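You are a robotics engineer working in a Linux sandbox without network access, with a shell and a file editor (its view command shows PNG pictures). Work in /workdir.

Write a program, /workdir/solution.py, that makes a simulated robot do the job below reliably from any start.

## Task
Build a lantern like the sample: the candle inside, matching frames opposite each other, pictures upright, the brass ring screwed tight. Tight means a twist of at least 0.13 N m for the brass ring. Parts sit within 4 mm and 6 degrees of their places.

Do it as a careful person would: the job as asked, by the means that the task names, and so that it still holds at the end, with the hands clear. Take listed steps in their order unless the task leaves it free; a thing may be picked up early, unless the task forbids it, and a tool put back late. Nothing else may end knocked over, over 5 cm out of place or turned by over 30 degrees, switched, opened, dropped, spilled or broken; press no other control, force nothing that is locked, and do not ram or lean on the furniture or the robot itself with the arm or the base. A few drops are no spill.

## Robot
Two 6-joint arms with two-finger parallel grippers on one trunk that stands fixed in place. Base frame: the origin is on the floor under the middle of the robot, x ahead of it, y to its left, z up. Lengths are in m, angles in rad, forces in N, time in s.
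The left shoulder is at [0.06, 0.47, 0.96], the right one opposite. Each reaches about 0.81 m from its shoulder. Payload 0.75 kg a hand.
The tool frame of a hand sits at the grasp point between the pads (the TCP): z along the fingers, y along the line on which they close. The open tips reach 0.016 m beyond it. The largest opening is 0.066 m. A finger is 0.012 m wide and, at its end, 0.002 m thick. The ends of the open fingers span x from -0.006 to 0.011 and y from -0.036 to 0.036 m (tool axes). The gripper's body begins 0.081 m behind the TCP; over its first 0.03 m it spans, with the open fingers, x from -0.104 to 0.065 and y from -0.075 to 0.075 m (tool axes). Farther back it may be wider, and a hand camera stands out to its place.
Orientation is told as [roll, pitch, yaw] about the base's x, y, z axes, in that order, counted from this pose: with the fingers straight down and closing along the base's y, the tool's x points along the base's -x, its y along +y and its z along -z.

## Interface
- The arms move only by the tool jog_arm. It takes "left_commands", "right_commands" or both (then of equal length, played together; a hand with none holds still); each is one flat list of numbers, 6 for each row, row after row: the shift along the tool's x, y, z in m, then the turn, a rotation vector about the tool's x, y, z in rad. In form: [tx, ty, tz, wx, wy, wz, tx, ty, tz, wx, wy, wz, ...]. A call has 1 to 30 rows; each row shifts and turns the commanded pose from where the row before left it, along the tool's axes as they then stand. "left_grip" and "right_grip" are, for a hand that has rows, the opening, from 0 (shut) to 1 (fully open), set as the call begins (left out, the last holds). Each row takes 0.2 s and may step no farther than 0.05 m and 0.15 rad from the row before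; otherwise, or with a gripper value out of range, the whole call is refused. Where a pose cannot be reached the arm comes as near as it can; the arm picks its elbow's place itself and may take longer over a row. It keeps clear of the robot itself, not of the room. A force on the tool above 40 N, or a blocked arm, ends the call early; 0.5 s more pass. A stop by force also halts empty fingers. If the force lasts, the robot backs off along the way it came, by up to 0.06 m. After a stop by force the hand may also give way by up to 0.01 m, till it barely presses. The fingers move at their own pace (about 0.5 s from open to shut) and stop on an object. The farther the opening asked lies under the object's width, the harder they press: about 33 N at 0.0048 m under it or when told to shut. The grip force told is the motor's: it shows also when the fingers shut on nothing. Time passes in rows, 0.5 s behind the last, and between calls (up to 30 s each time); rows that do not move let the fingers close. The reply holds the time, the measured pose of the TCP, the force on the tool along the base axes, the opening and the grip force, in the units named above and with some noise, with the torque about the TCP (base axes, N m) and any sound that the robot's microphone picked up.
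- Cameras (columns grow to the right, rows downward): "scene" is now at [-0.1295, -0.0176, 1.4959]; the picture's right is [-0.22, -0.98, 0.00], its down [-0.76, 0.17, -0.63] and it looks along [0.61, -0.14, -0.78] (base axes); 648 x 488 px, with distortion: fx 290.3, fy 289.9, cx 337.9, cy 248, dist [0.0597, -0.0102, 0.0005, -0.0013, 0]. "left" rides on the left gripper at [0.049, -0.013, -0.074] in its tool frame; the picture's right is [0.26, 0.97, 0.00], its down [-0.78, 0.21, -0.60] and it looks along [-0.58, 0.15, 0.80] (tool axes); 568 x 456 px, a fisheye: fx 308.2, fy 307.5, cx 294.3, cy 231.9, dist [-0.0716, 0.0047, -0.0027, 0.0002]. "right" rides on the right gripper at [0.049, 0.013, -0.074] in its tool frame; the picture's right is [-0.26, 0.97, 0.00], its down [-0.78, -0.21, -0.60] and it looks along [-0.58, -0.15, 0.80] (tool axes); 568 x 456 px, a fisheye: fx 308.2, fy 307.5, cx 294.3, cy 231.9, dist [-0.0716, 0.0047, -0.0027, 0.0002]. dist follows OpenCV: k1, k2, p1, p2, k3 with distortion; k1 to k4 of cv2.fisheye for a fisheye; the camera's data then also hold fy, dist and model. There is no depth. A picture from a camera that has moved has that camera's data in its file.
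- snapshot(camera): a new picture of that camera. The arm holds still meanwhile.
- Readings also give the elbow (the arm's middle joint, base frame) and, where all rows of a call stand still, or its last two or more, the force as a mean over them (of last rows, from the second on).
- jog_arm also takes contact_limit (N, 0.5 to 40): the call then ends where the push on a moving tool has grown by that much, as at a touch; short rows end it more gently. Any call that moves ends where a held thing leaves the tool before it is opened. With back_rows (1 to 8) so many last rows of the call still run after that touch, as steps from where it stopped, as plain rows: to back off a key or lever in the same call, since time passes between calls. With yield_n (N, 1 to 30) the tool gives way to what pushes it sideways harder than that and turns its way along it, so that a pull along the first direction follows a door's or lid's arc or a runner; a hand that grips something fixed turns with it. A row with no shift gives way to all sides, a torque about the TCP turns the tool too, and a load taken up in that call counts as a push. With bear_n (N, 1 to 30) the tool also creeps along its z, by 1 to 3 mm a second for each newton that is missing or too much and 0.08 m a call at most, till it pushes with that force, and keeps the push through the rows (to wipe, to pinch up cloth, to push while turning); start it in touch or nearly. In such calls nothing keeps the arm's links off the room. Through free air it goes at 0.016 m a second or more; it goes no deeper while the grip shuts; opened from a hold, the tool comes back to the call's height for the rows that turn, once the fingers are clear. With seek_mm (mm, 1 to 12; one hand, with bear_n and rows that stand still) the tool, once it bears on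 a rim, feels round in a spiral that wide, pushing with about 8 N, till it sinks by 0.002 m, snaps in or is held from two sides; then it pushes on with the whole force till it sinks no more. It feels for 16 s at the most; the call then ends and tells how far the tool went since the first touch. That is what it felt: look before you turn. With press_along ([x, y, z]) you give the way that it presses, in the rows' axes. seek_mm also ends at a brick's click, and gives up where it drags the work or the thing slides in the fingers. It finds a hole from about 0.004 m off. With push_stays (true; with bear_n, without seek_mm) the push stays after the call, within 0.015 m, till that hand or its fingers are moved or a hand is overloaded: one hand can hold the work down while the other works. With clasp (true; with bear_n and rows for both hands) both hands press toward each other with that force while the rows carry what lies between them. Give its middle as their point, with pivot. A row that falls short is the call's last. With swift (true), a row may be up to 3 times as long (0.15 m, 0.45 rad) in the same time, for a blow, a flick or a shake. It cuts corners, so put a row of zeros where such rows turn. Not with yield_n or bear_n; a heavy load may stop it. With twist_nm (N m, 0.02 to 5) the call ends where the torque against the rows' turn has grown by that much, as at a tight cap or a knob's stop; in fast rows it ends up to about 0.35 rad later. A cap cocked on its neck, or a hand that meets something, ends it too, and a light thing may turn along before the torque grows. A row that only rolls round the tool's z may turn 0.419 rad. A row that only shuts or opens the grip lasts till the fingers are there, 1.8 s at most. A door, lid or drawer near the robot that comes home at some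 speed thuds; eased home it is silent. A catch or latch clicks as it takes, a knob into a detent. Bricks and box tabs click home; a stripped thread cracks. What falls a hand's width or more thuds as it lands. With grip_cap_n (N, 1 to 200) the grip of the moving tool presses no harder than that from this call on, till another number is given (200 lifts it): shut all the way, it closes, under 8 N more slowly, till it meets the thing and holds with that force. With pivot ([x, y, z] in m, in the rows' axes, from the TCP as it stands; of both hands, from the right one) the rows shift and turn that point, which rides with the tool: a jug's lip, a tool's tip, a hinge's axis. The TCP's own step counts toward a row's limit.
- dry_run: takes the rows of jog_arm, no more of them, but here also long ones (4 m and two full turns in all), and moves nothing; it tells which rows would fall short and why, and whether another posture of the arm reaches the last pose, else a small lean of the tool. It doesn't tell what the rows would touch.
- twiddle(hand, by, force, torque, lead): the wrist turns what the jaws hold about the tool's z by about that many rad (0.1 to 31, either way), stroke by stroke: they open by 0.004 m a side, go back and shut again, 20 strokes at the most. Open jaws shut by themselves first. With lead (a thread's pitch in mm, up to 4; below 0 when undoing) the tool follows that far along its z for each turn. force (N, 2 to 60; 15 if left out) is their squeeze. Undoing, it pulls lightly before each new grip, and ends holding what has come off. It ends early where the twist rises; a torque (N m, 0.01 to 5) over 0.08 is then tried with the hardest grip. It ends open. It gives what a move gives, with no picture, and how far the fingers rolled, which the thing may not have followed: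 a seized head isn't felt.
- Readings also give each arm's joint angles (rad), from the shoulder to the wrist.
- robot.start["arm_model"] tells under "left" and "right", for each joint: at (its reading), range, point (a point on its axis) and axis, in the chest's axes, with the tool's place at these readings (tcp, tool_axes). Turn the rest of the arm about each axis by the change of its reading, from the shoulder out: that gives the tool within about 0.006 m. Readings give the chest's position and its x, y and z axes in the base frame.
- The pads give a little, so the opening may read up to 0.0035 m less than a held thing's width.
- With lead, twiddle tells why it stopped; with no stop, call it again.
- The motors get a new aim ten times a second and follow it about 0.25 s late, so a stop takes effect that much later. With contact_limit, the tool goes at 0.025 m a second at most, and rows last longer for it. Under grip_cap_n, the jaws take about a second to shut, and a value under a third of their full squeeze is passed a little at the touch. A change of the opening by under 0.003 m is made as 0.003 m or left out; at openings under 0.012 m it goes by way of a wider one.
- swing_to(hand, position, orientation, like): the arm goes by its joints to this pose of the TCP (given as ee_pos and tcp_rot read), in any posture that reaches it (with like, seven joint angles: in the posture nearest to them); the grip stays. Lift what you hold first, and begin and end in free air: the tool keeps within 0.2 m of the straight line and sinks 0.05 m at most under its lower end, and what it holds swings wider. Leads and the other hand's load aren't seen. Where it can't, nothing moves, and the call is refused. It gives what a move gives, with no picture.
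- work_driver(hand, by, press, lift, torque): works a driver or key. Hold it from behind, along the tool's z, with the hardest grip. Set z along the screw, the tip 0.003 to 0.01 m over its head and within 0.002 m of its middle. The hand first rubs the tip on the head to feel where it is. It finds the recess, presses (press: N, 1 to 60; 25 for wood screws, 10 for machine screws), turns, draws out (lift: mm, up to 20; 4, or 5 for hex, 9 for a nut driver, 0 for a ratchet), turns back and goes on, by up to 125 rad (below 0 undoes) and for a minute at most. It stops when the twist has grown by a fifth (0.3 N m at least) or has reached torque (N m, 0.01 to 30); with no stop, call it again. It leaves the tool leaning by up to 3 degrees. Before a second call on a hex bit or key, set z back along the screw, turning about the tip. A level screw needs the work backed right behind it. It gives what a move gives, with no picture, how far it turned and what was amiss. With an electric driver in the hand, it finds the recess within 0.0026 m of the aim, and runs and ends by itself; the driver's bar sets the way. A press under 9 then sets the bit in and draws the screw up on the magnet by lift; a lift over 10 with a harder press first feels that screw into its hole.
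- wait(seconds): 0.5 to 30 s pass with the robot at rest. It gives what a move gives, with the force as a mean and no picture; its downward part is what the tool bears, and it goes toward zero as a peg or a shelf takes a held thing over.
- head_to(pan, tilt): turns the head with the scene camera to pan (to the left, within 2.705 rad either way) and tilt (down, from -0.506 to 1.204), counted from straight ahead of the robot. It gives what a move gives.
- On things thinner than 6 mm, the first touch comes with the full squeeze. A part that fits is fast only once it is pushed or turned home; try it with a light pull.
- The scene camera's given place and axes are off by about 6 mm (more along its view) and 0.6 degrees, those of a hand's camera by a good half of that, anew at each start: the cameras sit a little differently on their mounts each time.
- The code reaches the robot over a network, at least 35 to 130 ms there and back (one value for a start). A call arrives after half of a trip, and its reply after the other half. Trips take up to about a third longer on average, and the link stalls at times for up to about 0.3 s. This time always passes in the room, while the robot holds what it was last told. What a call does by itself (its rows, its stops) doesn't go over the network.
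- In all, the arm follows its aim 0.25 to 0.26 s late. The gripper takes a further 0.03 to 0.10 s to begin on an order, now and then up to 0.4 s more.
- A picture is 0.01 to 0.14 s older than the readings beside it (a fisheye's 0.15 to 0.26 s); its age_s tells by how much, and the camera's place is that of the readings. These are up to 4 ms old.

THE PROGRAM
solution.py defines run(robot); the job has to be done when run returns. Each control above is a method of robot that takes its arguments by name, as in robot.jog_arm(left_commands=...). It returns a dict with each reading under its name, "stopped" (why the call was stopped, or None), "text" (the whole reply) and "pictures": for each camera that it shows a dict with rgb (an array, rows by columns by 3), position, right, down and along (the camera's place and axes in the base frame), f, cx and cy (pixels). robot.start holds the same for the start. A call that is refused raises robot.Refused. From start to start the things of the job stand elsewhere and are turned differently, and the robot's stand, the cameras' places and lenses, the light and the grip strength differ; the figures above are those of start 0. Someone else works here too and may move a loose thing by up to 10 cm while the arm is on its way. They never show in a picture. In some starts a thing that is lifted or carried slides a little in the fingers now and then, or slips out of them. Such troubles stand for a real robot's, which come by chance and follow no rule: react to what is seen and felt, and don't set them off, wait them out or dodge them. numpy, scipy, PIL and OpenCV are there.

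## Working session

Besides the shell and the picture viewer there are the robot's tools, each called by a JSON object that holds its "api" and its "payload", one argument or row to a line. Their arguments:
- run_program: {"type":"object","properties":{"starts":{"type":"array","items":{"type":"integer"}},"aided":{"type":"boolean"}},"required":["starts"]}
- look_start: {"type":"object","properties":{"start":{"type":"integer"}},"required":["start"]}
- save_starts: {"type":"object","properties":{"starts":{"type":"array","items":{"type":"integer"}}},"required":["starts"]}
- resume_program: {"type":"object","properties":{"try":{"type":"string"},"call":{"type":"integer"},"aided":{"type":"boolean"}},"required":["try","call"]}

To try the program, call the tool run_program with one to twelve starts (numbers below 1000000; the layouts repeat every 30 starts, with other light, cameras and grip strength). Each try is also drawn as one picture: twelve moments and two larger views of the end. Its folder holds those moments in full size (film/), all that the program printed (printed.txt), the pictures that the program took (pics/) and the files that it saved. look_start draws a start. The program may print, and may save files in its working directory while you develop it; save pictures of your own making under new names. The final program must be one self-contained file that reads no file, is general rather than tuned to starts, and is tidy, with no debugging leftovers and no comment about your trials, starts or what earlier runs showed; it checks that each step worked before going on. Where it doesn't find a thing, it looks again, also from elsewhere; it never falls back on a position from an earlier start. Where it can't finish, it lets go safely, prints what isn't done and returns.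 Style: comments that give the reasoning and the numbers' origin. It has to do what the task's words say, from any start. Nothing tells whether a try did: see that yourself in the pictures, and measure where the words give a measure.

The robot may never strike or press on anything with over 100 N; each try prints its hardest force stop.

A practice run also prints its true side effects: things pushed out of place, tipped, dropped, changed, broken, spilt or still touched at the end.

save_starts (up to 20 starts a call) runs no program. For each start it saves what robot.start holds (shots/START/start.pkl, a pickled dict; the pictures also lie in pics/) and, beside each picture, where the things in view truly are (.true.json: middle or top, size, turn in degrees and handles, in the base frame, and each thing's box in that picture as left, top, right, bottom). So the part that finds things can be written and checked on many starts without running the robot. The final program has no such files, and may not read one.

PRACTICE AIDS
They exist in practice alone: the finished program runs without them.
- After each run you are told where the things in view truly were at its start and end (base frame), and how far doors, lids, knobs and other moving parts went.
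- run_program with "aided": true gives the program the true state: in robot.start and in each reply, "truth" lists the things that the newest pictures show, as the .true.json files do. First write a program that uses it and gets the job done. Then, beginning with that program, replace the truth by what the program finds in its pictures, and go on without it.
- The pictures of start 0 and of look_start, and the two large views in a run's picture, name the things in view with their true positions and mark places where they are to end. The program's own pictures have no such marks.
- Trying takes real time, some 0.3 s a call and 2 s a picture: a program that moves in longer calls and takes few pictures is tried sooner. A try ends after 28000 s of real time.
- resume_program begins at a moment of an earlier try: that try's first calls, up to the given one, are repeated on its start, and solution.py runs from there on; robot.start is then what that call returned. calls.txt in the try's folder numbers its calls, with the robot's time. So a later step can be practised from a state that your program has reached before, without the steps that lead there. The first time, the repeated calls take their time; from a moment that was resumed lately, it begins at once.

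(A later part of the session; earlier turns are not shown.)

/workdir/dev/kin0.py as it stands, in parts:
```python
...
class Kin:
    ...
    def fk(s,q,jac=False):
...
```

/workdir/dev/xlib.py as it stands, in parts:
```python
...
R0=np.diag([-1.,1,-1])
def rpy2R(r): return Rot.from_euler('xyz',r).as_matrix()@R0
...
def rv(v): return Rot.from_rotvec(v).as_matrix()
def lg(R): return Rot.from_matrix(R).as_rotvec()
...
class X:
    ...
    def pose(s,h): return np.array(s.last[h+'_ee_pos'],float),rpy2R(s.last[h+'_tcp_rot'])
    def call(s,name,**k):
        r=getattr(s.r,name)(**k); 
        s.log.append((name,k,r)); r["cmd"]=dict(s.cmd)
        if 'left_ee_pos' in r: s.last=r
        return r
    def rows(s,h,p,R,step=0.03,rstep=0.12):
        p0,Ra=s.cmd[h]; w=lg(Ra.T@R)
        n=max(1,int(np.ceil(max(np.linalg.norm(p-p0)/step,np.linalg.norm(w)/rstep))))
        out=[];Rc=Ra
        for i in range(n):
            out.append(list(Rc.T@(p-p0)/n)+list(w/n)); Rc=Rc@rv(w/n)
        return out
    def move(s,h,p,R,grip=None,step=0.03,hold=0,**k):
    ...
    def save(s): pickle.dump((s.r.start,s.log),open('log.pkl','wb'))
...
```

```bash
cd /workdir; cat > tmp/t.py <<'E'
import sys; sys.path.insert(0,'dev')
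from fit0 import *
st,log=pickle.load(open('runs/004_start0/log.pkl','rb'))
K=Kin(st,'left'); O=pickle.load(open('tmp/o4.pkl','rb'))[1:]
O=[o for o in O if o[0]<458]
ms=np.array([np.r_[o[8].T@(o[5]-o[7])*1000,np.degrees(lg(o[8].T@o[4]))] for o in O]); print('mount',ms.mean(0),ms.std(0))
Rm=O[0][8].T@O[0][4]; pm=ms.mean(0)[:3]/1000
b=np.array([0.422,-0.083,0.776])
def res(x,mode,O=O):
    r=[]
    for o in O:
        q=o[1]; p,R,J,P=K.fk(q,True)
        # gravity torque proxy
        cm=[(P[1]+P[2])/2,(P[2]+P[4])/2,P[4]*.45+p*.55]; ms=[.8,.7,.9]
        tq=np.zeros(6)
        for j in range(1,6):
            for c,m,first in zip(cm,ms,(1,2,5)):
                if j<=first: tq[j]+=np.cross(c-P[j],[0,0,-9.81*m])@J[3:,j]
        dq=x[:6].copy()
        if mode>0: dq[1:5]+=x[15:19]*tq[1:5]
        p,R=K.fk(q+dq); pc=p+R@(pm+x[6:9]); Rc=R@Rm@rv(x[9:12])
        Z=rv([0,0,x[14]])
        # base position seen in camera
        t=o[2].T@(b-o[3]); Rb=o[2].T
        r.append(np.r_[(pc+Rc@t-b-[x[12],x[13],0])*1000,np.degrees(lg(Rc@Rb@Z.T))*3])
    return np.array(r)
for mode in(0,1):
    s=least_squares(lambda x:np.r_[res(x,mode).ravel(),x[:6]/.05,x[6:9]/.004,x[9:12]/.006,x[12:14]/.0005,x[14]/.005,x[15:]/.01],np.zeros(19),x_scale=.01)
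    x=s.x; r=res(x,mode); print(mode,'dq deg',np.degrees(x[:6]),'mount',x[6:9]*1000,np.degrees(x[9:12]),x[12:15]*1000,x[15:]*1000); print(r[:-18].std(0),r[-18:].std(0),abs(r).max(0))
print(r[-18:].round(2))
for a in range(0,75,3): print(r[a].round(2),end=' ')
E
time python3 tmp/t.py
```

```text
mount [ 48.501  -12.8754 -73.8112 -31.1133 -23.9442  72.4186] [0.1536 0.1765 0.1476 0.0365 0.0454 0.0374]
0 dq deg [ 0.558   0.6482 -0.6383 -2.1765  0.7448 -0.7176] mount [ 2.2298 -2.7299 -6.193 ] [-0.1382  0.0308  0.0524] [-0.18    0.1411  4.9423] [0. 0. 0. 0.]
[0.136  0.167  0.1222 0.1548 0.1785 0.1144] [0.276  0.4539 0.3289 0.1916 0.1788 0.2924] [0.6365 1.1067 0.5951 0.4254 0.6314 0.664 ]
1 dq deg [ 0.5457  1.1201 -0.1151 -2.1556  0.7508 -0.7735] mount [ 2.2443 -2.6952 -6.4036] [-0.1635  0.033   0.0548] [-0.1274  0.0811  4.2073] [-0.8325 -2.7692  0.626  -0.616 ]
[0.1325 0.162  0.1177 0.1537 0.1821 0.1142] [0.2858 0.4323 0.2221 0.2319 0.1719 0.2842] [0.7081 0.9985 0.4361 0.4601 0.6508 0.6426]
[[-0.04  0.28 -0.02  0.3  -0.24  0.37]
 [-0.31  0.15  0.21  0.33  0.11  0.37]
 [ 0.21  0.2   0.17  0.05  0.16 -0.4 ]
 [ 0.58 -1.    0.04  0.03  0.23 -0.32]
 [-0.18 -0.47  0.18  0.26  0.26 -0.5 ]
 [-0.02  0.25 -0.06  0.43  0.07  0.15]
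 [-0.02 -0.06 -0.17 -0.01 -0.07 -0.42]
 [ 0.18 -0.25  0.04  0.08  0.18 -0.06]
 [-0.23 -0.44  0.16  0.04  0.36 -0.52]
 [-0.01  0.13  0.21 -0.06 -0.05 -0.33]
 [ 0.1  -0.6  -0.1   0.21  0.08 -0.28]
 [-0.25  0.4   0.14 -0.46 -0.22 -0.3 ]
 [ 0.71 -0.91 -0.07 -0.19  0.02 -0.33]
 [-0.32  0.57 -0.37  0.04 -0.03 -0.4 ]
 [ 0.19 -0.26 -0.18 -0.27  0.16 -0.57]
 [-0.15  0.2   0.4  -0.35 -0.23 -0.34]
 [-0.36  0.1  -0.36 -0.07  0.02 -0.29]
 [ 0.11  0.11 -0.44  0.14 -0.16 -0.64]]
[-0.03  0.24 -0.03 -0.02  0.03  0.05] [ 0.1   0.01 -0.   -0.18 -0.02  0.12] [-0.1   0.05 -0.1  -0.09 -0.09  0.02] [ 0.17  0.13  0.1  -0.1  -0.11  0.15] [ 0.12  0.21  0.02 -0.15  0.08  0.19] [-0.   -0.19 -0.09 -0.34 -0.17  0.13] [ 0.07  0.02  0.11 -0.39 -0.26  0.01] [ 0.06  0.02  0.02 -0.01  0.03  0.18] [-0.37  0.03 -0.27  0.16 -0.02 -0.14] [ 0.06 -0.09 -0.03  0.18  0.18  0.13] [-0.01 -0.15 -0.15  0.11  0.23 -0.06] [ 0.06 -0.04 -0.06  0.02 -0.36  0.13] [-0.23  0.01 -0.01 -0.06  0.03 -0.07] [-0.14 -0.13 -0.11 -0.21 -0.08 -0.03] [ 0.2   0.12  0.17 -0.15 -0.11  0.23] [ 0.07  0.11 -0.25  0.22  0.1   0.12] [-0.01  0.05  0.02  0.05  0.09  0.22] [ 0.23  0.09  0.2  -0.05  0.27  0.17] [ 0.15  0.02  0.04 -0.27 -0.12  0.11] [0.04 0.07 0.01 0.18 0.14 0.16] [ 0.02  0.04 -0.16 -0.03 -0.02  0.13] [-0.07  0.08 -0.17  0.04  0.15  0.15] [ 0.13 -0.16 -0.04 -0.08 -0.02  0.25] [ 0.06  0.11 -0.    0.11  0.03  0.13] [-0.03  0.2   0.03 -0.09  0.11 -0.08] 
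real	0m14.937s
user	0m15.746s
sys	0m0.160s
```

```bash
cd /workdir
cat > dev/xk.py <<'E'
J6=[0,1,3,4,5,6]
class Kin:
    def __init__(s,h):
        s.h=h; g=1 if h=='right' else -1
        s.pt=np.array([[0,0,0],[0,0,0],[.0595,0,.3],[.0595,0,.5],[.0595,0,.6],[.0595,0,.7]])+[.06,-g*.47,.9601]
        s.ax=np.array([[0,0,g],[0,1,0],[0,1,0],[0,0,g],[0,1,0],[0,0,g]],float); s.p0=np.array([.1195,-g*.47,1.7599])
    def fk(s,q,jac=False):
        R=np.eye(3);t=np.zeros(3);A=[];P=[]
        for i in range(6):
            A.append(R@s.ax[i]);P.append(R@s.pt[i]+t)
            Q=rv(s.ax[i]*q[i]); t=t+R@(s.pt[i]-Q@s.pt[i]); R=R@Q
        p=R@s.p0+t
        if not jac: return p,R
        A=np.array(A);P=np.array(P)
        return p,R,np.vstack([np.cross(A,p-P).T,A.T])
    def ik(s,p,R,q):
        q=np.array(q,float)
        for _ in range(30):
            a,B,J=s.fk(q,True); e=np.r_[p-a,lg(R@B.T)]
            if abs(e).max()<1e-7: break
            d=np.linalg.solve(J.T@J+1e-7*np.eye(6),J.T@e); q+=d*min(1,.3/abs(d).max())
        return q
    def q(s,r): return s.ik(np.array(r[s.h+'_ee_pos']),rpy2R(r[s.h+'_tcp_rot']),np.array(r[s.h+'_joint angles'])[J6])
    def tau(s,r): return s.fk(s.q(r),True)[2].T@np.r_[r[s.h+'_ft_force'],r[s.h+'_ft_torque']]
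E
cat > dev/e3.py <<'E'
def run(robot):
    x=X(robot); h='right'; K=Kin(h)
    try:
        x.move('left',[0.3,0.3,1.02],R0)
        p0=np.array([0.40,-0.12,0.90])
        r=x.call('swing_to',hand=h,position=list(p0),orientation=[0,0,0]); print(r['text'].split('chest')[0][-700:])
        x.cmd[h]=(p0,R0)
        q0=K.ik(p0,R0,K.q(r))
        def go(q,tag,hold=1):
            p,R=K.fk(q); rows=x.rows(h,p,R)+[[0]*6]*hold
            r1=x.call('jog_arm',right_commands=[float(v) for w in rows for v in w]); x.cmd[h]=(p,R)
            r=x.call('wait',seconds=0.6)
            print('@',tag,((q-q0)*1000).round(1),((K.q(r1)-q0)*1000).round(1),((K.q(r)-q0)*1000).round(1),K.tau(r).round(2))
        go(q0,'start')
        for j,(st,n) in enumerate([(.001,10),(.004,10),(.002,10),(.002,8),(.002,8),(.002,8)]):
            for s in list(range(1,n+1))+list(range(n-1,-n-1,-1))+list(range(-n+1,1)):
                go(q0+np.eye(6)[j]*st*s,j)
    finally: x.save()
E
cat dev/xlib.py dev/xk.py dev/e3.py > solution.py
```

```text
(no output)
```

{"api": "run_program", "payload": {
  "starts": [0]
}}

```text
start 0: the program ran to its end; ended at 464 s after 436 calls; force stops 0; side effects: none; picture: runs/005_start0/film.png
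truly, at the start (base frame, m): lantern base middle [0.422, -0.083, 0.763], turned 156.0 degrees; square post middle [0.377, 0.089, 0.815], turned -82.0 degrees; tree frame middle [0.365, 0.181, 0.814], turned -82.0 degrees; square post middle [0.429, 0.096, 0.815], turned -82.0 degrees; tree frame middle [0.416, 0.188, 0.814], turned -82.0 degrees; square post middle [0.48, 0.103, 0.815], turned -82.0 degrees; star frame middle [0.468, 0.195, 0.814], turned -82.0 degrees; square post middle [0.532, 0.11, 0.815], turned -82.0 degrees; star frame middle [0.52, 0.202, 0.814], turned -82.0 degrees; cream candle middle [0.471, -0.267, 0.786], turned -91.0 degrees; lantern roof middle [0.43, -0.392, 0.789], turned -91.0 degrees; brass ring middle [0.391, -0.266, 0.78], turned -91.0 degrees; slotted board middle [0.447, 0.157, 0.759], turned -82.0 degrees; masking tape scrap middle [0.593, 0.171, 0.752], turned -155.0 degrees; lantern parts tray middle [0.43, -0.352, 0.755], turned -91.0 degrees
truly, at the end (base frame, m): lantern base middle [0.422, -0.083, 0.763], turned 156.0 degrees; square post middle [0.377, 0.089, 0.815], turned -82.0 degrees; tree frame middle [0.365, 0.181, 0.814], turned -82.0 degrees; square post middle [0.429, 0.096, 0.815], turned -82.0 degrees; tree frame middle [0.416, 0.188, 0.814], turned -82.0 degrees; square post middle [0.48, 0.103, 0.815], turned -82.0 degrees; star frame middle [0.468, 0.195, 0.814], turned -82.0 degrees; square post middle [0.532, 0.11, 0.815], turned -82.0 degrees; star frame middle [0.52, 0.202, 0.814], turned -82.0 degrees; cream candle middle [0.471, -0.267, 0.786], turned -91.0 degrees; lantern roof middle [0.43, -0.392, 0.789], turned -91.0 degrees; brass ring middle [0.391, -0.266, 0.78], turned -91.0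 degrees; lantern parts tray middle [0.43, -0.352, 0.755], turned -91.0 degrees; slotted board middle [0.447, 0.157, 0.759], turned -82.0 degrees; masking tape scrap middle [0.576, -0.368, 0.751], turned 131.0 degrees; masking tape scrap middle [0.593, 0.171, 0.752], turned -155.0 degrees
4.] [ 1.5 14.7  9.7 -1.7 -2.5  7.9] [ 1.5 14.8  9.9 -1.7 -2.7  7.9] [-0.32 -0.1  -0.16 -0.14 -0.06  0.04]
@ 5 [0. 0. 0. 0. 0. 2.] [ 2.1 15.2  8.9 -3.2 -0.7  7.9] [ 1.7 14.3 10.  -1.7 -2.4  7.1] [-0.03  0.49  1.15 -0.02  0.57  0.02]
@ 5 [0. 0. 0. 0. 0. 0.] [ 1.8 14.6  9.6 -1.7 -2.2  7.2] [ 1.7 14.7  9.  -1.7 -1.7  7.1] [-0.03  0.37  0.71 -0.08  0.3  -0.02]
@ 5 [ 0.  0.  0.  0.  0. -2.] [ 1.8 14.8  8.4 -1.9 -1.3  2.3] [ 2.  15.1  8.  -1.8 -1.1  2.4] [-0.05 -0.02  0.83 -0.05  0.62  0.01]
@ 5 [ 0.  0.  0.  0.  0. -4.] [ 2.  15.1  8.  -1.8 -1.1  2.4] [ 2.1 15.2  7.4 -1.8 -0.7  2.6] [ 0.02 -0.34  0.1  -0.    0.17  0.02]
@ 5 [ 0.  0.  0.  0.  0. -6.] [ 2.6 15.5  7.  -2.5  1.6  3.2] [ 2.4 15.6  6.5 -2.5  2.   3.1] [-0.29  0.56  1.46 -0.13  0.78 -0.02]
@ 5 [ 0.  0.  0.  0.  0. -8.] [ 2.6 15.8  6.1 -2.5  2.2  3.2] [ 2.6 15.8  6.1 -2.5  2.2  3.2] [-0.22  0.3   0.82 -0.13  0.49 -0.03]
@ 5 [  0.   0.   0.   0.   0. -10.] [ 2.5 16.5  4.8 -1.9  3.4 -2.1] [ 2.6 16.7  4.3 -1.9  3.8 -2. ] [-0.32  0.19  0.84 -0.15  0.49  0.04]
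@ 5 [  0.   0.   0.   0.   0. -12.] [ 2.6 16.7  4.3 -1.9  3.8 -2. ] [ 2.7 16.9  3.9 -1.9  4.  -1.8] [-0.1  -0.1   0.61 -0.08  0.46  0.02]
@ 5 [  0.   0.   0.   0.   0. -14.] [ 2.5 16.4  4.7 -1.2  3.  -2.3] [ 2.5 16.4  4.7 -1.2  3.  -2.3] [-0.5  -0.01  0.6  -0.23  0.41  0.01]
@ 5 [  0.   0.   0.   0.   0. -16.] [ 2.6 16.7  4.3 -1.3  3.1 -7.1] [ 2.6 16.7  4.3 -1.3  3.1 -7.1] [ 0.16  0.2  -0.05  0.02 -0.13  0.01]
@ 5 [  0.   0.   0.   0.   0. -14.] [ 3.2 17.3  3.6 -2.8  4.6 -7.1] [ 2.7 18.3  2.1 -1.3  6.4 -8.1] [-0.21 -0.21 -0.3  -0.1  -0.15  0.  ]
@ 5 [  0.   0.   0.   0.   0. -12.] [ 2.5 18.1  2.6 -1.3  6.2 -8.3] [ 2.7 18.   3.1 -1.3  5.8 -8.1] [-0.07 -0.23 -0.38 -0.03 -0.2   0.03]
@ 5 [  0.   0.   0.   0.   0. -10.] [ 2.7 18.   3.1 -1.3  5.8 -8.1] [ 2.7 18.1  3.3 -1.3  5.5 -8.1] [-0.01 -0.31 -0.45  0.02 -0.2   0.04]
@ 5 [ 0.  0.  0.  0.  0. -8.] [ 2.7 17.6  4.1 -1.3  5.2 -8.1] [ 2.7 17.7  4.2 -1.3  4.9 -8.1] [-0.09 -0.25  0.2  -0.06  0.27  0.  ]
@ 5 [ 0.  0.  0.  0.  0. -6.] [ 1.5 16.4  6.8  3.9 -2.7 -8.8] [ 2.1 17.1  6.3  2.4 -1.5 -7.8] [ 0.23 -0.78 -1.35 -0.01 -0.59 -0.06]
@ 5 [ 0.  0.  0.  0.  0. -4.] [ 1.5 16.3  9.7  3.9 -2.8 -6.9] [ 2.1 17.1  9.2  2.5 -1.5 -5.9] [ 0.15 -0.89 -1.59 -0.01 -0.73 -0.02]
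@ 5 [ 0.  0.  0.  0.  0. -2.] [ 1.2 17.2 12.3  3.9 -3.3 -7.2] [ 1.9 17.6 12.1  2.5 -2.2 -6.1] [ 0.04 -0.49 -1.87 -0.04 -1.12 -0.06]
@ 5 [0. 0. 0. 0. 0. 0.] [ 1.8 17.4 12.6  2.5 -2.4 -6.2] [ 1.3 15.8 14.2  0.4 -3.1  1. ] [0.14 0.78 1.1  0.14 0.36 0.02]
```

```bash
cd /workdir; python3 - <<'E'
import re,numpy as np,pickle
np.set_printoptions(precision=1,suppress=True,linewidth=170,floatmode='fixed')
L=[l for l in open('runs/005_start0/printed.txt') if l.startswith('@')]
for i,l in enumerate(L[:121]):
    a=[np.array(s.split(),float) for s in re.findall(r'\[(.*?)\]',l)]
    if i<12 or 41<=i<75 or 81<=i<105: print(l.split()[1],a[0][:3],a[2],a[3]*10)
st,log=pickle.load(open('runs/005_start0/log.pkl','rb'))
print([l for l in log[1][2]['text'].split('\n') if not l.startswith('left')])
E
```

```text
start [0.0 0.0 0.0] [ 3.8  2.2  4.6 -1.4 -1.2  4.2] [  3.5 -11.6  -8.6   1.8  -0.3   0.5]
0 [1.0 0.0 0.0] [ 2.7  3.5  4.3 -1.3  0.8  3.1] [  5.3 -10.0  -5.9   1.9   0.9  -0.2]
0 [2.0 0.0 0.0] [ 3.5  5.6  3.5 -2.8  0.9  4.3] [  0.0 -11.1  -5.5  -0.1   1.8  -0.0]
0 [3.0 0.0 0.0] [ 3.6  5.5  5.7 -2.8 -1.2  4.4] [-1.0 -8.7 -2.7 -0.2  2.9 -0.0]
0 [4.0 0.0 0.0] [ 3.9  5.0  7.9 -2.8 -3.0  4.7] [ 3.1 -4.8  0.8  1.5  4.0  0.4]
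0 [5.0 0.0 0.0] [ 3.3  5.4  8.6 -0.5 -3.4  3.5] [ 0.6 -5.2 -2.4  0.4  0.9  0.1]
0 [6.0 0.0 0.0] [ 5.8  6.2  8.7 -2.0 -2.9  4.4] [ -4.0 -10.5  -9.8  -1.3  -2.0   0.1]
0 [7.0 0.0 0.0] [ 5.7  6.3 11.1 -2.0 -5.3  4.3] [-2.3 -7.0 -8.1 -1.0 -2.1  0.1]
0 [8.0 0.0 0.0] [ 9.9  7.8  9.1 -3.4 -3.4  5.9] [-3.7 -2.0  6.3 -0.9  5.8  0.2]
0 [9.0 0.0 0.0] [10.0  7.8  9.8 -3.4 -4.1  6.0] [1.7 2.1 5.5 1.6 3.3 0.5]
0 [10.0  0.0  0.0] [10.3  7.5 10.8 -3.5 -4.7  4.4] [-0.2 -0.0  5.7  0.7  4.4  0.5]
0 [9.0 0.0 0.0] [10.3  7.7 11.1 -3.5 -5.3  4.4] [-2.9 -0.0  8.6 -0.3  6.5  0.5]
1 [0.0 4.0 0.0] [ 3.1 14.5 10.1 -1.8 -2.6  5.6] [-1.9 -0.3  0.1 -1.1  0.7 -0.2]
1 [0.0 8.0 0.0] [ 3.0 15.5  9.3  0.5 -2.2  6.7] [ 0.4 -4.6  2.1 -0.6  2.6 -0.2]
1 [ 0.0 12.0  0.0] [ 2.8 15.3 11.2  0.5 -3.8  6.5] [  1.4 -10.3  -6.2   0.0   0.6  -0.1]
1 [ 0.0 16.0  0.0] [ 2.7 14.9 14.3  0.4 -9.4  6.5] [ -1.3 -13.0 -11.9  -1.0  -2.3  -0.2]
1 [ 0.0 20.0  0.0] [ 1.8 18.9 15.2  2.1 -5.9  4.0] [ 0.0 -2.6  7.9  0.1  6.6  0.3]
1 [ 0.0 24.0  0.0] [ 2.2 20.2 16.2  0.6 -6.7  4.8] [ 1.4 -9.8 -5.1  0.8  1.4 -0.0]
1 [ 0.0 28.0  0.0] [ 2.5 29.1 14.4  0.8 -4.0  4.8] [ 5.0 -0.6 16.1  2.1 11.8  0.3]
1 [ 0.0 32.0  0.0] [ 1.9 33.0 12.1  0.9 -2.7  4.2] [ 1.9  1.2 14.0  0.9 10.8 -0.1]
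1 [ 0.0 36.0  0.0] [  2.4  33.5  16.8   0.9 -10.7   6.7] [ -3.0  -9.9 -11.0  -1.3  -3.3   0.1]
1 [ 0.0 40.0  0.0] [ 2.4 39.6 16.8 -0.3 -5.5  6.9] [-0.2 -0.6  7.5 -0.3  5.9 -0.2]
1 [ 0.0 36.0  0.0] [ 2.1 39.7 17.0  0.4 -5.1  6.3] [ 2.3 -1.6 11.3  1.0  8.5  0.1]
1 [ 0.0 32.0  0.0] [ 2.1 40.2 16.2  0.4 -4.7  6.3] [-0.7  4.4 11.0 -0.7  6.3 -0.1]
1 [ 0.0 28.0  0.0] [ 1.9 41.9 10.8  1.2  2.4  5.8] [ 2.2 10.6 26.1  0.2 14.2 -0.5]
1 [ 0.0 24.0  0.0] [ 1.9 40.3 13.0  1.1 -3.8  6.0] [ 7.8  0.4  0.9  3.2  1.5 -0.0]
1 [ 0.0 20.0  0.0] [ 1.9 40.2 12.9  1.1 -3.6  6.0] [ 1.0 -1.2 -4.0  1.1 -3.1  0.3]
1 [ 0.0 16.0  0.0] [ 1.8 40.7 10.1  1.1 -1.4  5.8] [ 1.5 11.3 14.1  1.0  4.8  0.1]
1 [ 0.0 12.0  0.0] [ 2.4 40.1  9.4  1.1 -0.1  6.4] [ 2.3 -1.3 -6.7  0.3 -3.4 -0.1]
1 [0.0 8.0 0.0] [ 1.9 40.0  8.6  2.5 -0.5  5.5] [-5.1  3.7 -1.9 -2.6 -3.5 -0.1]
1 [0.0 4.0 0.0] [ 2.4 39.0  9.5  1.0 -1.9  5.5] [ -7.5   0.2 -17.1  -2.4 -12.8  -0.2]
1 [0.0 0.0 0.0] [ 3.3 37.2 11.4 -1.3 -5.5  6.3] [  4.0   2.9 -17.3   1.7 -14.3   0.2]
1 [ 0.0 -4.0  0.0] [ 3.1 37.3  9.5 -1.3 -3.7  6.1] [  0.1   7.4  -7.3  -0.4 -10.0   0.2]
1 [ 0.0 -8.0  0.0] [ 2.7 35.3  9.3  0.3  1.4  6.1] [-0.5  9.8 -2.1  0.1 -6.1  0.3]
1 [  0.0 -12.0   0.0] [ 3.0 32.4 10.0  0.2  0.8  6.5] [ 3.3 11.6 -4.9  1.3 -9.8  0.1]
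1 [  0.0 -16.0   0.0] [ 2.8 26.5  8.4  3.0  2.6  4.5] [  1.1   1.7 -18.7  -0.3 -14.5  -0.1]
1 [  0.0 -20.0   0.0] [ 2.8 20.3 10.5 -2.3 -1.0  7.3] [  0.7   1.8 -17.5  -0.1 -13.9   0.1]
1 [  0.0 -24.0   0.0] [ 2.8 19.3  9.2 -2.3  1.2  7.3] [-3.3 14.1  2.9 -1.9 -5.3  0.1]
1 [  0.0 -28.0   0.0] [ 1.8 12.8  8.7  1.9 -0.3  5.1] [  0.9   4.2 -14.7  -0.0 -13.0  -0.1]
1 [  0.0 -32.0   0.0] [ 1.7 11.8  8.0  1.9  1.4  5.0] [ 3.9 11.7 -4.3  0.9 -9.0 -0.1]
1 [  0.0 -36.0   0.0] [ 2.3  3.0  8.9  0.2 -4.8  6.3] [ -0.9   4.2 -17.8   0.4 -14.7   0.2]
1 [  0.0 -40.0   0.0] [ 2.8  2.2  8.5  0.2 -3.6  6.7] [-5.6 10.3 -4.1 -1.5 -8.9  0.1]
1 [  0.0 -36.0   0.0] [ 2.2  0.7  9.4  1.6 -4.4  3.7] [ 0.8  6.9 -9.4  0.8 -9.4  0.1]
1 [  0.0 -32.0   0.0] [ 2.9  0.2  7.8  1.6 -3.7  6.4] [ 3.9  7.1 -1.7  1.1 -5.1  0.0]
1 [  0.0 -28.0   0.0] [ 2.2 -0.1  6.8  3.1  0.3  4.2] [ 3.8  7.3  8.0  1.5  2.6 -0.2]
1 [  0.0 -24.0   0.0] [ 3.1 -0.3  7.8  1.6 -3.3  5.6] [ -7.5  -4.6 -13.2  -2.7  -7.2   0.2]
2 [0.0 0.0 2.0] [ 3.3  6.0  6.3 -1.2 -0.9  5.7] [-5.3 -4.5  4.6 -2.1  4.9  0.1]
2 [0.0 0.0 4.0] [ 3.2  5.5 11.0  0.3 -2.3  5.0] [  0.9 -10.8 -14.9  -0.2  -5.8  -0.5]
2 [0.0 0.0 6.0] [ 2.6  6.3 18.1  0.3 -7.4  4.4] [-2.8 -5.7 -6.1 -1.1 -1.1  0.3]
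2 [0.0 0.0 8.0] [ 2.6  5.2 21.0  0.3 -9.2  4.5] [ 2.3 -6.6 -4.5  0.9  0.5  0.1]
2 [ 0.0  0.0 10.0] [ 2.9  5.7 21.6 -1.1 -8.9  5.2] [ 1.6 -5.7 -3.7  0.8 -0.5  0.1]
2 [ 0.0  0.0 12.0] [ 2.6  7.2 20.8  2.0 -6.8  5.9] [-3.2 -6.6 -1.6 -2.0  0.7 -0.1]
2 [ 0.0  0.0 14.0] [ 2.0  8.1 20.5  3.5 -5.9  4.8] [ 0.7 -4.6  0.3 -0.1  1.5 -0.2]
2 [ 0.0  0.0 16.0] [ 2.9  7.3 26.5  2.0 -8.3  5.1] [  1.8 -10.7 -15.1   0.3  -6.5  -0.1]
2 [ 0.0  0.0 18.0] [ 2.9  9.2 24.7  2.1 -5.6  4.1] [-2.1 -4.6 -9.3  0.2 -5.0  0.2]
2 [ 0.0  0.0 20.0] [ 3.7  7.9 33.6 -0.1 -9.7  5.5] [-1.5 -4.0 -2.1 -0.2  0.4  0.1]
2 [ 0.0  0.0 18.0] [  3.8   7.9  34.3  -0.1 -10.4   5.6] [ 0.8 -1.1  6.0  0.8  4.7  0.1]
2 [ 0.0  0.0 16.0] [  4.0   8.2  33.9  -0.1 -10.2   5.7] [-4.1  3.6 14.5 -1.0  8.5  0.1]
2 [ 0.0  0.0 14.0] [ 4.3  8.3 34.0 -0.8 -9.8  6.3] [-0.2 -4.0 -1.6 -0.2  1.1  0.2]
2 [ 0.0  0.0 12.0] [ 4.1  8.9 32.6 -0.8 -9.0  6.1] [-1.5  3.0 10.1 -0.9  5.8 -0.2]
2 [ 0.0  0.0 10.0] [ 3.8  9.1 31.6 -0.1 -8.8  5.6] [ 0.4  2.6 13.8  0.4  8.5  0.4]
2 [0.0 0.0 8.0] [ 3.5 10.0 24.3 -0.1 -2.5  5.3] [-2.7  3.8 18.3 -1.4 11.5  0.2]
2 [0.0 0.0 6.0] [ 2.6 10.2 24.6  1.3 -8.6  4.0] [ -3.6  -6.6 -13.5  -1.0  -6.4   0.2]
2 [0.0 0.0 4.0] [ 2.6 10.4 24.9  0.5 -8.5  4.3] [ 2.0 -3.6 -8.8  1.5 -4.3  0.5]
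2 [0.0 0.0 2.0] [  2.8   9.5  25.8  -0.2 -10.5   4.7] [ 2.1  7.1 11.9  1.0  5.7  0.2]
2 [0.0 0.0 0.0] [ 2.9 11.2 18.7  0.5 -4.4  4.6] [ 1.7 11.4 20.1  0.9  9.3  0.1]
2 [ 0.0  0.0 -2.0] [ 2.6 12.5 11.8  0.5  1.1  4.2] [ 1.9  9.3 22.1  1.0 11.8 -0.0]
2 [ 0.0  0.0 -4.0] [ 2.4 12.3  7.9  0.4  2.4  4.1] [-2.0  7.4 21.7 -0.5 12.7  0.2]
2 [ 0.0  0.0 -6.0] [ 2.7 11.8  7.2  0.3 -4.9  4.6] [ 3.7 -1.9 -1.9  1.8  0.3 -0.0]
2 [ 0.0  0.0 -8.0] [ 2.4 12.5  5.2  0.3 -3.6  4.3] [1.8 4.7 8.9 1.0 4.9 0.5]
['time_s: 3.4', 'right_ee_pos: [0.3982, -0.12, 0.8988]', 'right_tcp_rot: [-0.007, 0.003, 0.0]', 'right_ft_force: [0.9, 1.6, 2.4]', 'right_ft_torque: [-0.1, 0.12, -0.05]', 'right_gripper_width: 0.0659', 'right_finger_force: 0.2', 'right_joint angles: [0.803, 0.527, 0.0, 1.351, -0.002, 1.272, 0.803]', 'right_elbow: [0.2001, -0.3241, 1.1892]', 'chest position: [-0.0, 0.0, 0.9601]', 'chest axes: [[1.0, 0.0, 0.0], [0.0, 1.0, 0.0], [0.0, 0.0, 1.0]]', 'head pan, tilt: [-0.223, 0.894]']
```

```bash
cd /workdir; cat > dev/e4.py <<'E'
def run(robot):
    x=X(robot); h='right'; K=Kin(h)
    try:
        x.move('left',[0.3,0.3,1.02],R0)
        p0=np.array([0.40,-0.12,0.90])
        r=x.call('swing_to',hand=h,position=list(p0),orientation=[0,0,0])
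        x.cmd[h]=(p0,R0)
        q0=K.ik(p0,R0,K.q(r))
        def show(tag,r):
            p,R=x.pose(h)
            print('@',tag,r['time_s'],((p-p0)*1000).round(1),(lg(R@R0.T)*1000).round(0),((K.q(r)-q0)*1000).round(0),r['right_ft_force'],r['right_ft_torque'])
        def jog(rows,**k): return x.call('jog_arm',right_commands=[float(v) for w in rows for v in w],**k)
        for i in range(4): show('wait',x.call('wait',seconds=1))
        for i in range(10): show('zero',jog([[0]*6]))
        for i in range(4): show('zero10',jog([[0]*6]*10))
        for i in range(6):
            jog([[0,0,-.01,0,0,0]]*4); show('desc',jog([[0,0,.004,0,0,0]]*10+[[0]*6]*2))
        for i in range(6):
            jog([[0,0,-.01,0,0,0]]*4); show('fast',jog([[0,0,.02,0,0,0]]*2+[[0]*6]*2))
        for i in range(16): show('z1',jog([[0,0,.001,0,0,0]]))
        for i in range(10): show('z3',jog([[0,0,.001,0,0,0]]*3))
    finally: x.save()
E
cat dev/xlib.py dev/xk.py dev/e4.py > solution.py
```

```text
(no output)
```

{"api": "run_program", "payload": {
  "starts": [0]
}}

```text
start 0: the program ran to its end; ended at 94 s after 70 calls; force stops 0; side effects: none; picture: runs/006_start0/film.png
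truly, at the start (base frame, m): lantern base middle [0.422, -0.083, 0.763], turned 156.0 degrees; square post middle [0.377, 0.089, 0.815], turned -82.0 degrees; tree frame middle [0.365, 0.181, 0.814], turned -82.0 degrees; square post middle [0.429, 0.096, 0.815], turned -82.0 degrees; tree frame middle [0.416, 0.188, 0.814], turned -82.0 degrees; square post middle [0.48, 0.103, 0.815], turned -82.0 degrees; star frame middle [0.468, 0.195, 0.814], turned -82.0 degrees; square post middle [0.532, 0.11, 0.815], turned -82.0 degrees; star frame middle [0.52, 0.202, 0.814], turned -82.0 degrees; cream candle middle [0.471, -0.267, 0.786], turned -91.0 degrees; lantern roof middle [0.43, -0.392, 0.789], turned -91.0 degrees; brass ring middle [0.391, -0.266, 0.78], turned -91.0 degrees; slotted board middle [0.447, 0.157, 0.759], turned -82.0 degrees; masking tape scrap middle [0.593, 0.171, 0.752], turned -155.0 degrees; lantern parts tray middle [0.43, -0.352, 0.755], turned -91.0 degrees
truly, at the end (base frame, m): lantern base middle [0.422, -0.083, 0.763], turned 156.0 degrees; square post middle [0.377, 0.089, 0.815], turned -82.0 degrees; tree frame middle [0.365, 0.181, 0.814], turned -82.0 degrees; square post middle [0.429, 0.096, 0.815], turned -82.0 degrees; tree frame middle [0.416, 0.188, 0.814], turned -82.0 degrees; square post middle [0.48, 0.103, 0.815], turned -82.0 degrees; star frame middle [0.468, 0.195, 0.814], turned -82.0 degrees; square post middle [0.532, 0.11, 0.815], turned -82.0 degrees; star frame middle [0.52, 0.202, 0.814], turned -82.0 degrees; cream candle middle [0.471, -0.267, 0.786], turned -91.0 degrees; lantern roof middle [0.43, -0.392, 0.789], turned -91.0 degrees; brass ring middle [0.391, -0.266, 0.78], turned -91.0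 degrees; lantern parts tray middle [0.43, -0.352, 0.755], turned -91.0 degrees; slotted board middle [0.447, 0.157, 0.759], turned -82.0 degrees; masking tape scrap middle [0.576, -0.368, 0.751], turned 131.0 degrees; masking tape scrap middle [0.593, 0.171, 0.752], turned -155.0 degrees
.7, 3.2] [-0.15, 0.11, 0.01]
@ z1 73.7 [-0.7  0.  -6.2] [-5.  2.  2.] [  2.   9.   7.  -2. -11.   1.] [0.8, 1.0, 3.1] [-0.13, 0.17, -0.03]
@ z1 74.5 [-0.6 -0.1 -7.7] [-7.  4.  2.] [  2.  12.   6.  -2. -11.   0.] [-0.5, 0.6, 2.3] [-0.1, 0.13, 0.04]
@ z1 75.3 [-0.7  0.  -8.9] [-5.  2.  2.] [  2.  12.  11.  -2. -18.   1.] [2.0, 1.7, 3.2] [-0.14, 0.11, -0.02]
@ z1 76.0 [-0.9 -0.3 -9.6] [-5.  2.  2.] [  2.  11.  14.  -2. -21.   0.] [2.0, 0.9, 2.5] [-0.16, 0.17, -0.02]
@ z1 76.8 [ -1.2  -0.5 -10.4] [-5.  3.  2.] [  2.  11.  17.  -1. -23.   0.] [1.4, 1.4, 3.0] [-0.1, 0.13, 0.0]
@ z1 77.5 [ -0.8  -0.3 -11.4] [-5.  2.  2.] [  2.  14.  17.  -2. -25.   0.] [0.9, 1.1, 3.3] [-0.11, 0.09, 0.06]
@ z1 78.3 [ -0.9  -0.2 -12.4] [-7.  4.  2.] [  2.  17.  15.  -2. -24.   1.] [0.0, 0.5, 2.5] [-0.13, 0.1, -0.02]
@ z1 79.0 [ -1.1  -0.4 -14. ] [-5.  3.  1.] [  2.  16.  22.  -1. -32.   1.] [1.4, 0.9, 2.8] [-0.1, 0.15, 0.0]
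@ z1 79.8 [ -0.8  -0.5 -14.7] [-5.  3.  1.] [  1.  17.  22.  -1. -34.   0.] [0.7, 0.6, 1.7] [-0.11, 0.09, 0.02]
@ z1 80.6 [ -0.7  -0.6 -15.8] [-5.  2.  1.] [  1.  18.  24.  -2. -38.   1.] [1.1, 1.3, 2.3] [-0.11, 0.09, -0.01]
@ z1 81.3 [ -1.1  -0.7 -17.6] [-7.  3.  2.] [  2.  21.  26.  -3. -40.   1.] [-0.8, 0.9, 2.2] [-0.16, 0.1, -0.01]
@ z1 82.1 [ -1.2  -1.  -19. ] [-9.  5.  2.] [  1.  23.  27.  -3. -40.   0.] [-1.7, -2.0, 2.7] [-0.09, 0.11, 0.02]
@ z3 83.2 [ -0.4  -0.3 -20.9] [-5.  2.  0.] [  1.  26.  29.  -2. -50.   2.] [0.6, 0.9, 2.7] [-0.11, 0.11, 0.0]
@ z3 84.4 [ -0.7  -0.7 -24. ] [-5.  2.  0.] [  1.  28.  36.  -2. -59.   2.] [1.1, 1.3, 3.8] [-0.11, 0.13, -0.02]
@ z3 85.5 [ -0.5  -0.5 -26.1] [-5.  2.  0.] [  1.  32.  37.  -2. -64.   2.] [1.1, 1.6, 1.6] [-0.12, 0.12, 0.02]
@ z3 86.7 [ -0.6  -0.7 -29.5] [-5.  2.  0.] [  1.  36.  43.  -2. -74.   2.] [1.4, 1.1, 2.7] [-0.13, 0.08, 0.01]
@ z3 87.9 [ -0.5  -0.4 -32.5] [-5.  2.  0.] [  1.  40.  45.  -2. -81.   2.] [0.9, 1.5, 3.0] [-0.13, 0.13, 0.0]
@ z3 89.1 [ -1.   -1.  -35.9] [-7.  4.  0.] [  1.  44.  51.  -2. -87.   2.] [-0.5, -0.8, 1.9] [-0.07, 0.06, -0.02]
@ z3 90.2 [ -0.5  -0.8 -38.2] [-5.  2.  0.] [  0.  47.  54.  -2. -96.   1.] [1.3, 1.4, 3.2] [-0.12, 0.11, -0.04]
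@ z3 91.4 [ -0.9  -1.1 -41. ] [-5.  2.  0.] [   1.   50.   60.   -2. -104.    1.] [0.8, 2.4, 3.1] [-0.1, 0.12, 0.01]
@ z3 92.5 [ -0.6  -1.1 -45. ] [-5.  4.  0.] [  -0.   57.   62.   -1. -112.   -0.] [0.8, 1.3, 2.7] [-0.1, 0.1, 0.0]
@ z3 93.7 [ -0.5  -0.6 -47.8] [-5.  2.  0.] [   1.   61.   64.   -2. -120.    2.] [1.0, 1.7, 2.7] [-0.12, 0.1, 0.02]
```

```bash
cd /workdir; grep '^@' runs/006_start0/printed.txt | tr -s ' '
```

```text
@ wait 5.0 [-1.5 -0.2 -2.5] [-5. 4. 0.] [ 2. 3. 4. -1. -0. 2.] [-1.5, 0.5, 1.9] [-0.02, 0.06, -0.02]
@ wait 6.6 [-1.6 -0.3 -2.9] [-7. 3. 0.] [ 3. 3. 4. -3. -1. 4.] [-0.5, -0.1, 2.4] [-0.08, 0.07, 0.0]
@ wait 8.2 [-1.6 -0.7 -3. ] [-7. 5. 0.] [ 2. 4. 4. -1. 0. 2.] [-0.5, -0.7, 1.9] [-0.02, 0.02, 0.0]
@ wait 9.7 [-1.6 -0.9 -3.4] [-7. 5. 0.] [ 2. 4. 6. -1. -1. 2.] [-1.8, -0.3, 1.7] [-0.04, 0.04, 0.02]
@ zero 10.5 [-1.6 -0.9 -3.5] [-7. 5. 0.] [ 2. 4. 6. -1. -1. 2.] [-1.3, -0.4, 1.4] [-0.07, 0.09, 0.0]
@ zero 11.2 [-1.7 -0.8 -3.8] [-9. 5. 0.] [ 2. 5. 5. -3. 0. 3.] [-1.5, -1.2, 1.8] [0.01, 0.05, 0.02]
@ zero 12.0 [-1.7 -0.8 -3.9] [-9. 5. 0.] [ 2. 5. 5. -3. -0. 3.] [-1.6, -1.6, 1.2] [-0.03, 0.05, -0.02]
@ zero 12.8 [-1.7 -0.9 -4.1] [-9. 5. 0.] [ 2. 5. 6. -3. -1. 3.] [-0.6, -1.2, 1.6] [-0.06, 0.03, -0.02]
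@ zero 13.5 [-1.7 -0.9 -4.2] [-9. 5. 0.] [ 2. 5. 6. -3. -1. 3.] [-0.8, -0.5, 1.6] [-0.03, 0.05, -0.06]
@ zero 14.3 [-1.7 -1. -4.3] [-9. 5. 0.] [ 2. 5. 7. -3. -2. 3.] [-1.4, -0.6, 2.0] [-0.07, 0.04, -0.02]
@ zero 15.1 [-1.6 -1. -4.2] [-9. 7. 0.] [ 1. 6. 4. -1. 1. 2.] [-0.8, -1.3, 0.8] [-0.03, 0.02, -0.03]
@ zero 15.8 [-1.6 -1.1 -4.3] [-9. 7. 0.] [ 1. 6. 5. -1. 0. 2.] [-0.9, -0.4, 1.6] [-0.06, 0.03, -0.01]
@ zero 16.6 [-1.6 -1.1 -4.5] [-9. 7. 0.] [ 1. 6. 5. -1. -0. 2.] [-1.3, -1.5, 1.5] [-0.01, 0.03, 0.01]
@ zero 17.4 [-1.6 -1.1 -4.6] [-9. 7. 0.] [ 1. 6. 5. -1. -0. 2.] [-1.6, -1.0, 0.8] [-0.05, 0.04, -0.04]
@ zero10 19.9 [-1.7 -1.4 -5. ] [-11. 7. 0.] [ 2. 7. 6. -3. -0. 2.] [-1.3, -1.6, 1.3] [-0.05, 0.01, -0.04]
@ zero10 22.5 [-1.7 -1.5 -5.3] [-11. 7. 0.] [ 1. 7. 7. -3. -1. 2.] [-1.4, -0.7, 0.8] [-0.05, 0.03, -0.08]
@ zero10 25.0 [-1.6 -1.7 -5.7] [-11. 7. 0.] [ 1. 7. 8. -3. -2. 2.] [-1.6, -1.0, 1.0] [-0.04, 0.0, -0.03]
@ zero10 27.6 [-1.6 -1.7 -6. ] [-11. 9. 0.] [ 0. 8. 7. -1. -1. 1.] [-1.2, -0.9, 0.5] [-0.01, 0.02, 0.02]
@ desc 31.9 [-1.4 -1.6 -4.9] [-10. 9. 0.] [-0. 7. 5. -1. 1. 0.] [1.9, 2.6, 2.4] [-0.1, 0.12, -0.01]
@ desc 36.2 [-0.2 -0.4 -2.1] [-5. 3. 0.] [ 0. 5. -1. -1. 2. 1.] [0.3, -0.7, 2.1] [-0.12, 0.12, -0.05]
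@ desc 40.7 [ 0.1 0.4 -1. ] [-5. 2. 0.] [ 1. 6. -6. -2. 6. 2.] [1.3, 0.6, 2.6] [-0.11, 0.13, -0.01]
@ desc 45.0 [-1.3 -1.1 -4. ] [-7. 5. 0.] [ 1. 4. 7. -1. -2. 1.] [1.7, 1.9, 2.6] [-0.1, 0.09, 0.01]
@ desc 49.3 [-0.7 -1. -3.2] [-5. 3. 0.] [ 0. 3. 6. -1. -3. 1.] [1.9, 1.4, 2.7] [-0.12, 0.16, -0.02]
@ desc 53.7 [-0.7 -0.8 -2.7] [-7. 3. 0.] [ 1. 4. 2. -3. 1. 2.] [2.2, 1.4, 2.7] [-0.09, 0.12, -0.01]
@ fast 56.4 [-0.2 -0.7 -1.7] [-5. 3. 0.] [-0. 4. -0. -1. 2. 0.] [2.0, 1.4, 2.4] [-0.15, 0.12, -0.03]
@ fast 59.1 [-2.2 -0.1 -2.7] [-7. 4. 2.] [ 4. 3. 5. -2. 0. 3.] [1.9, 1.7, 2.2] [-0.12, 0.13, 0.03]
@ fast 61.8 [-0.1 -0.9 -2.4] [-5. 2. 0.] [-0. 4. 2. -2. -1. 0.] [1.3, 2.0, 3.2] [-0.11, 0.13, 0.03]
@ fast 64.5 [-1.1 -1. -3.6] [-7. 4. 2.] [ 1. 4. 5. -2. -2. -0.] [1.6, 1.1, 1.5] [-0.09, 0.14, -0.01]
@ fast 67.2 [-1.2 -0.1 -2.4] [-5. 2. 1.] [ 2. 3. 3. -2. -1. 2.] [1.8, 1.5, 3.7] [-0.13, 0.16, 0.02]
@ fast 69.9 [-0.2 0.7 -0.5] [-5. 2. 2.] [ 2. 5. -7. -2. 7. 1.] [0.5, 0.9, 2.9] [-0.12, 0.14, -0.02]
@ z1 70.7 [-0.2 0.4 -2.3] [-5. 2. 2.] [ 2. 6. -3. -2. 1. 0.] [1.1, 1.7, 3.0] [-0.11, 0.09, 0.03]
@ z1 71.5 [-0.4 0.3 -4.5] [-7. 3. 2.] [ 2. 10. -1. -3. -2. 1.] [-0.4, 0.4, 1.8] [-0.13, 0.09, -0.04]
@ z1 72.2 [-0.3 0.4 -5. ] [-5. 2. 2.] [ 2. 9. 2. -2. -6. 1.] [1.6, 2.0, 2.1] [-0.13, 0.13, -0.01]
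@ z1 73.0 [-0.5 0.2 -5.2] [-5. 4. 2.] [ 1. 9. 2. -1. -5. -1.] [1.4, 0.7, 3.2] [-0.15, 0.11, 0.01]
@ z1 73.7 [-0.7 0. -6.2] [-5. 2. 2.] [ 2. 9. 7. -2. -11. 1.] [0.8, 1.0, 3.1] [-0.13, 0.17, -0.03]
@ z1 74.5 [-0.6 -0.1 -7.7] [-7. 4. 2.] [ 2. 12. 6. -2. -11. 0.] [-0.5, 0.6, 2.3] [-0.1, 0.13, 0.04]
@ z1 75.3 [-0.7 0. -8.9] [-5. 2. 2.] [ 2. 12. 11. -2. -18. 1.] [2.0, 1.7, 3.2] [-0.14, 0.11, -0.02]
@ z1 76.0 [-0.9 -0.3 -9.6] [-5. 2. 2.] [ 2. 11. 14. -2. -21. 0.] [2.0, 0.9, 2.5] [-0.16, 0.17, -0.02]
@ z1 76.8 [ -1.2 -0.5 -10.4] [-5. 3. 2.] [ 2. 11. 17. -1. -23. 0.] [1.4, 1.4, 3.0] [-0.1, 0.13, 0.0]
@ z1 77.5 [ -0.8 -0.3 -11.4] [-5. 2. 2.] [ 2. 14. 17. -2. -25. 0.] [0.9, 1.1, 3.3] [-0.11, 0.09, 0.06]
@ z1 78.3 [ -0.9 -0.2 -12.4] [-7. 4. 2.] [ 2. 17. 15. -2. -24. 1.] [0.0, 0.5, 2.5] [-0.13, 0.1, -0.02]
@ z1 79.0 [ -1.1 -0.4 -14. ] [-5. 3. 1.] [ 2. 16. 22. -1. -32. 1.] [1.4, 0.9, 2.8] [-0.1, 0.15, 0.0]
@ z1 79.8 [ -0.8 -0.5 -14.7] [-5. 3. 1.] [ 1. 17. 22. -1. -34. 0.] [0.7, 0.6, 1.7] [-0.11, 0.09, 0.02]
@ z1 80.6 [ -0.7 -0.6 -15.8] [-5. 2. 1.] [ 1. 18. 24. -2. -38. 1.] [1.1, 1.3, 2.3] [-0.11, 0.09, -0.01]
@ z1 81.3 [ -1.1 -0.7 -17.6] [-7. 3. 2.] [ 2. 21. 26. -3. -40. 1.] [-0.8, 0.9, 2.2] [-0.16, 0.1, -0.01]
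@ z1 82.1 [ -1.2 -1. -19. ] [-9. 5. 2.] [ 1. 23. 27. -3. -40. 0.] [-1.7, -2.0, 2.7] [-0.09, 0.11, 0.02]
@ z3 83.2 [ -0.4 -0.3 -20.9] [-5. 2. 0.] [ 1. 26. 29. -2. -50. 2.] [0.6, 0.9, 2.7] [-0.11, 0.11, 0.0]
@ z3 84.4 [ -0.7 -0.7 -24. ] [-5. 2. 0.] [ 1. 28. 36. -2. -59. 2.] [1.1, 1.3, 3.8] [-0.11, 0.13, -0.02]
@ z3 85.5 [ -0.5 -0.5 -26.1] [-5. 2. 0.] [ 1. 32. 37. -2. -64. 2.] [1.1, 1.6, 1.6] [-0.12, 0.12, 0.02]
@ z3 86.7 [ -0.6 -0.7 -29.5] [-5. 2. 0.] [ 1. 36. 43. -2. -74. 2.] [1.4, 1.1, 2.7] [-0.13, 0.08, 0.01]
@ z3 87.9 [ -0.5 -0.4 -32.5] [-5. 2. 0.] [ 1. 40. 45. -2. -81. 2.] [0.9, 1.5, 3.0] [-0.13, 0.13, 0.0]
@ z3 89.1 [ -1. -1. -35.9] [-7. 4. 0.] [ 1. 44. 51. -2. -87. 2.] [-0.5, -0.8, 1.9] [-0.07, 0.06, -0.02]
@ z3 90.2 [ -0.5 -0.8 -38.2] [-5. 2. 0.] [ 0. 47. 54. -2. -96. 1.] [1.3, 1.4, 3.2] [-0.12, 0.11, -0.04]
@ z3 91.4 [ -0.9 -1.1 -41. ] [-5. 2. 0.] [ 1. 50. 60. -2. -104. 1.] [0.8, 2.4, 3.1] [-0.1, 0.12, 0.01]
@ z3 92.5 [ -0.6 -1.1 -45. ] [-5. 4. 0.] [ -0. 57. 62. -1. -112. -0.] [0.8, 1.3, 2.7] [-0.1, 0.1, 0.0]
@ z3 93.7 [ -0.5 -0.6 -47.8] [-5. 2. 0.] [ 1. 61. 64. -2. -120. 2.] [1.0, 1.7, 2.7] [-0.12, 0.1, 0.02]
```

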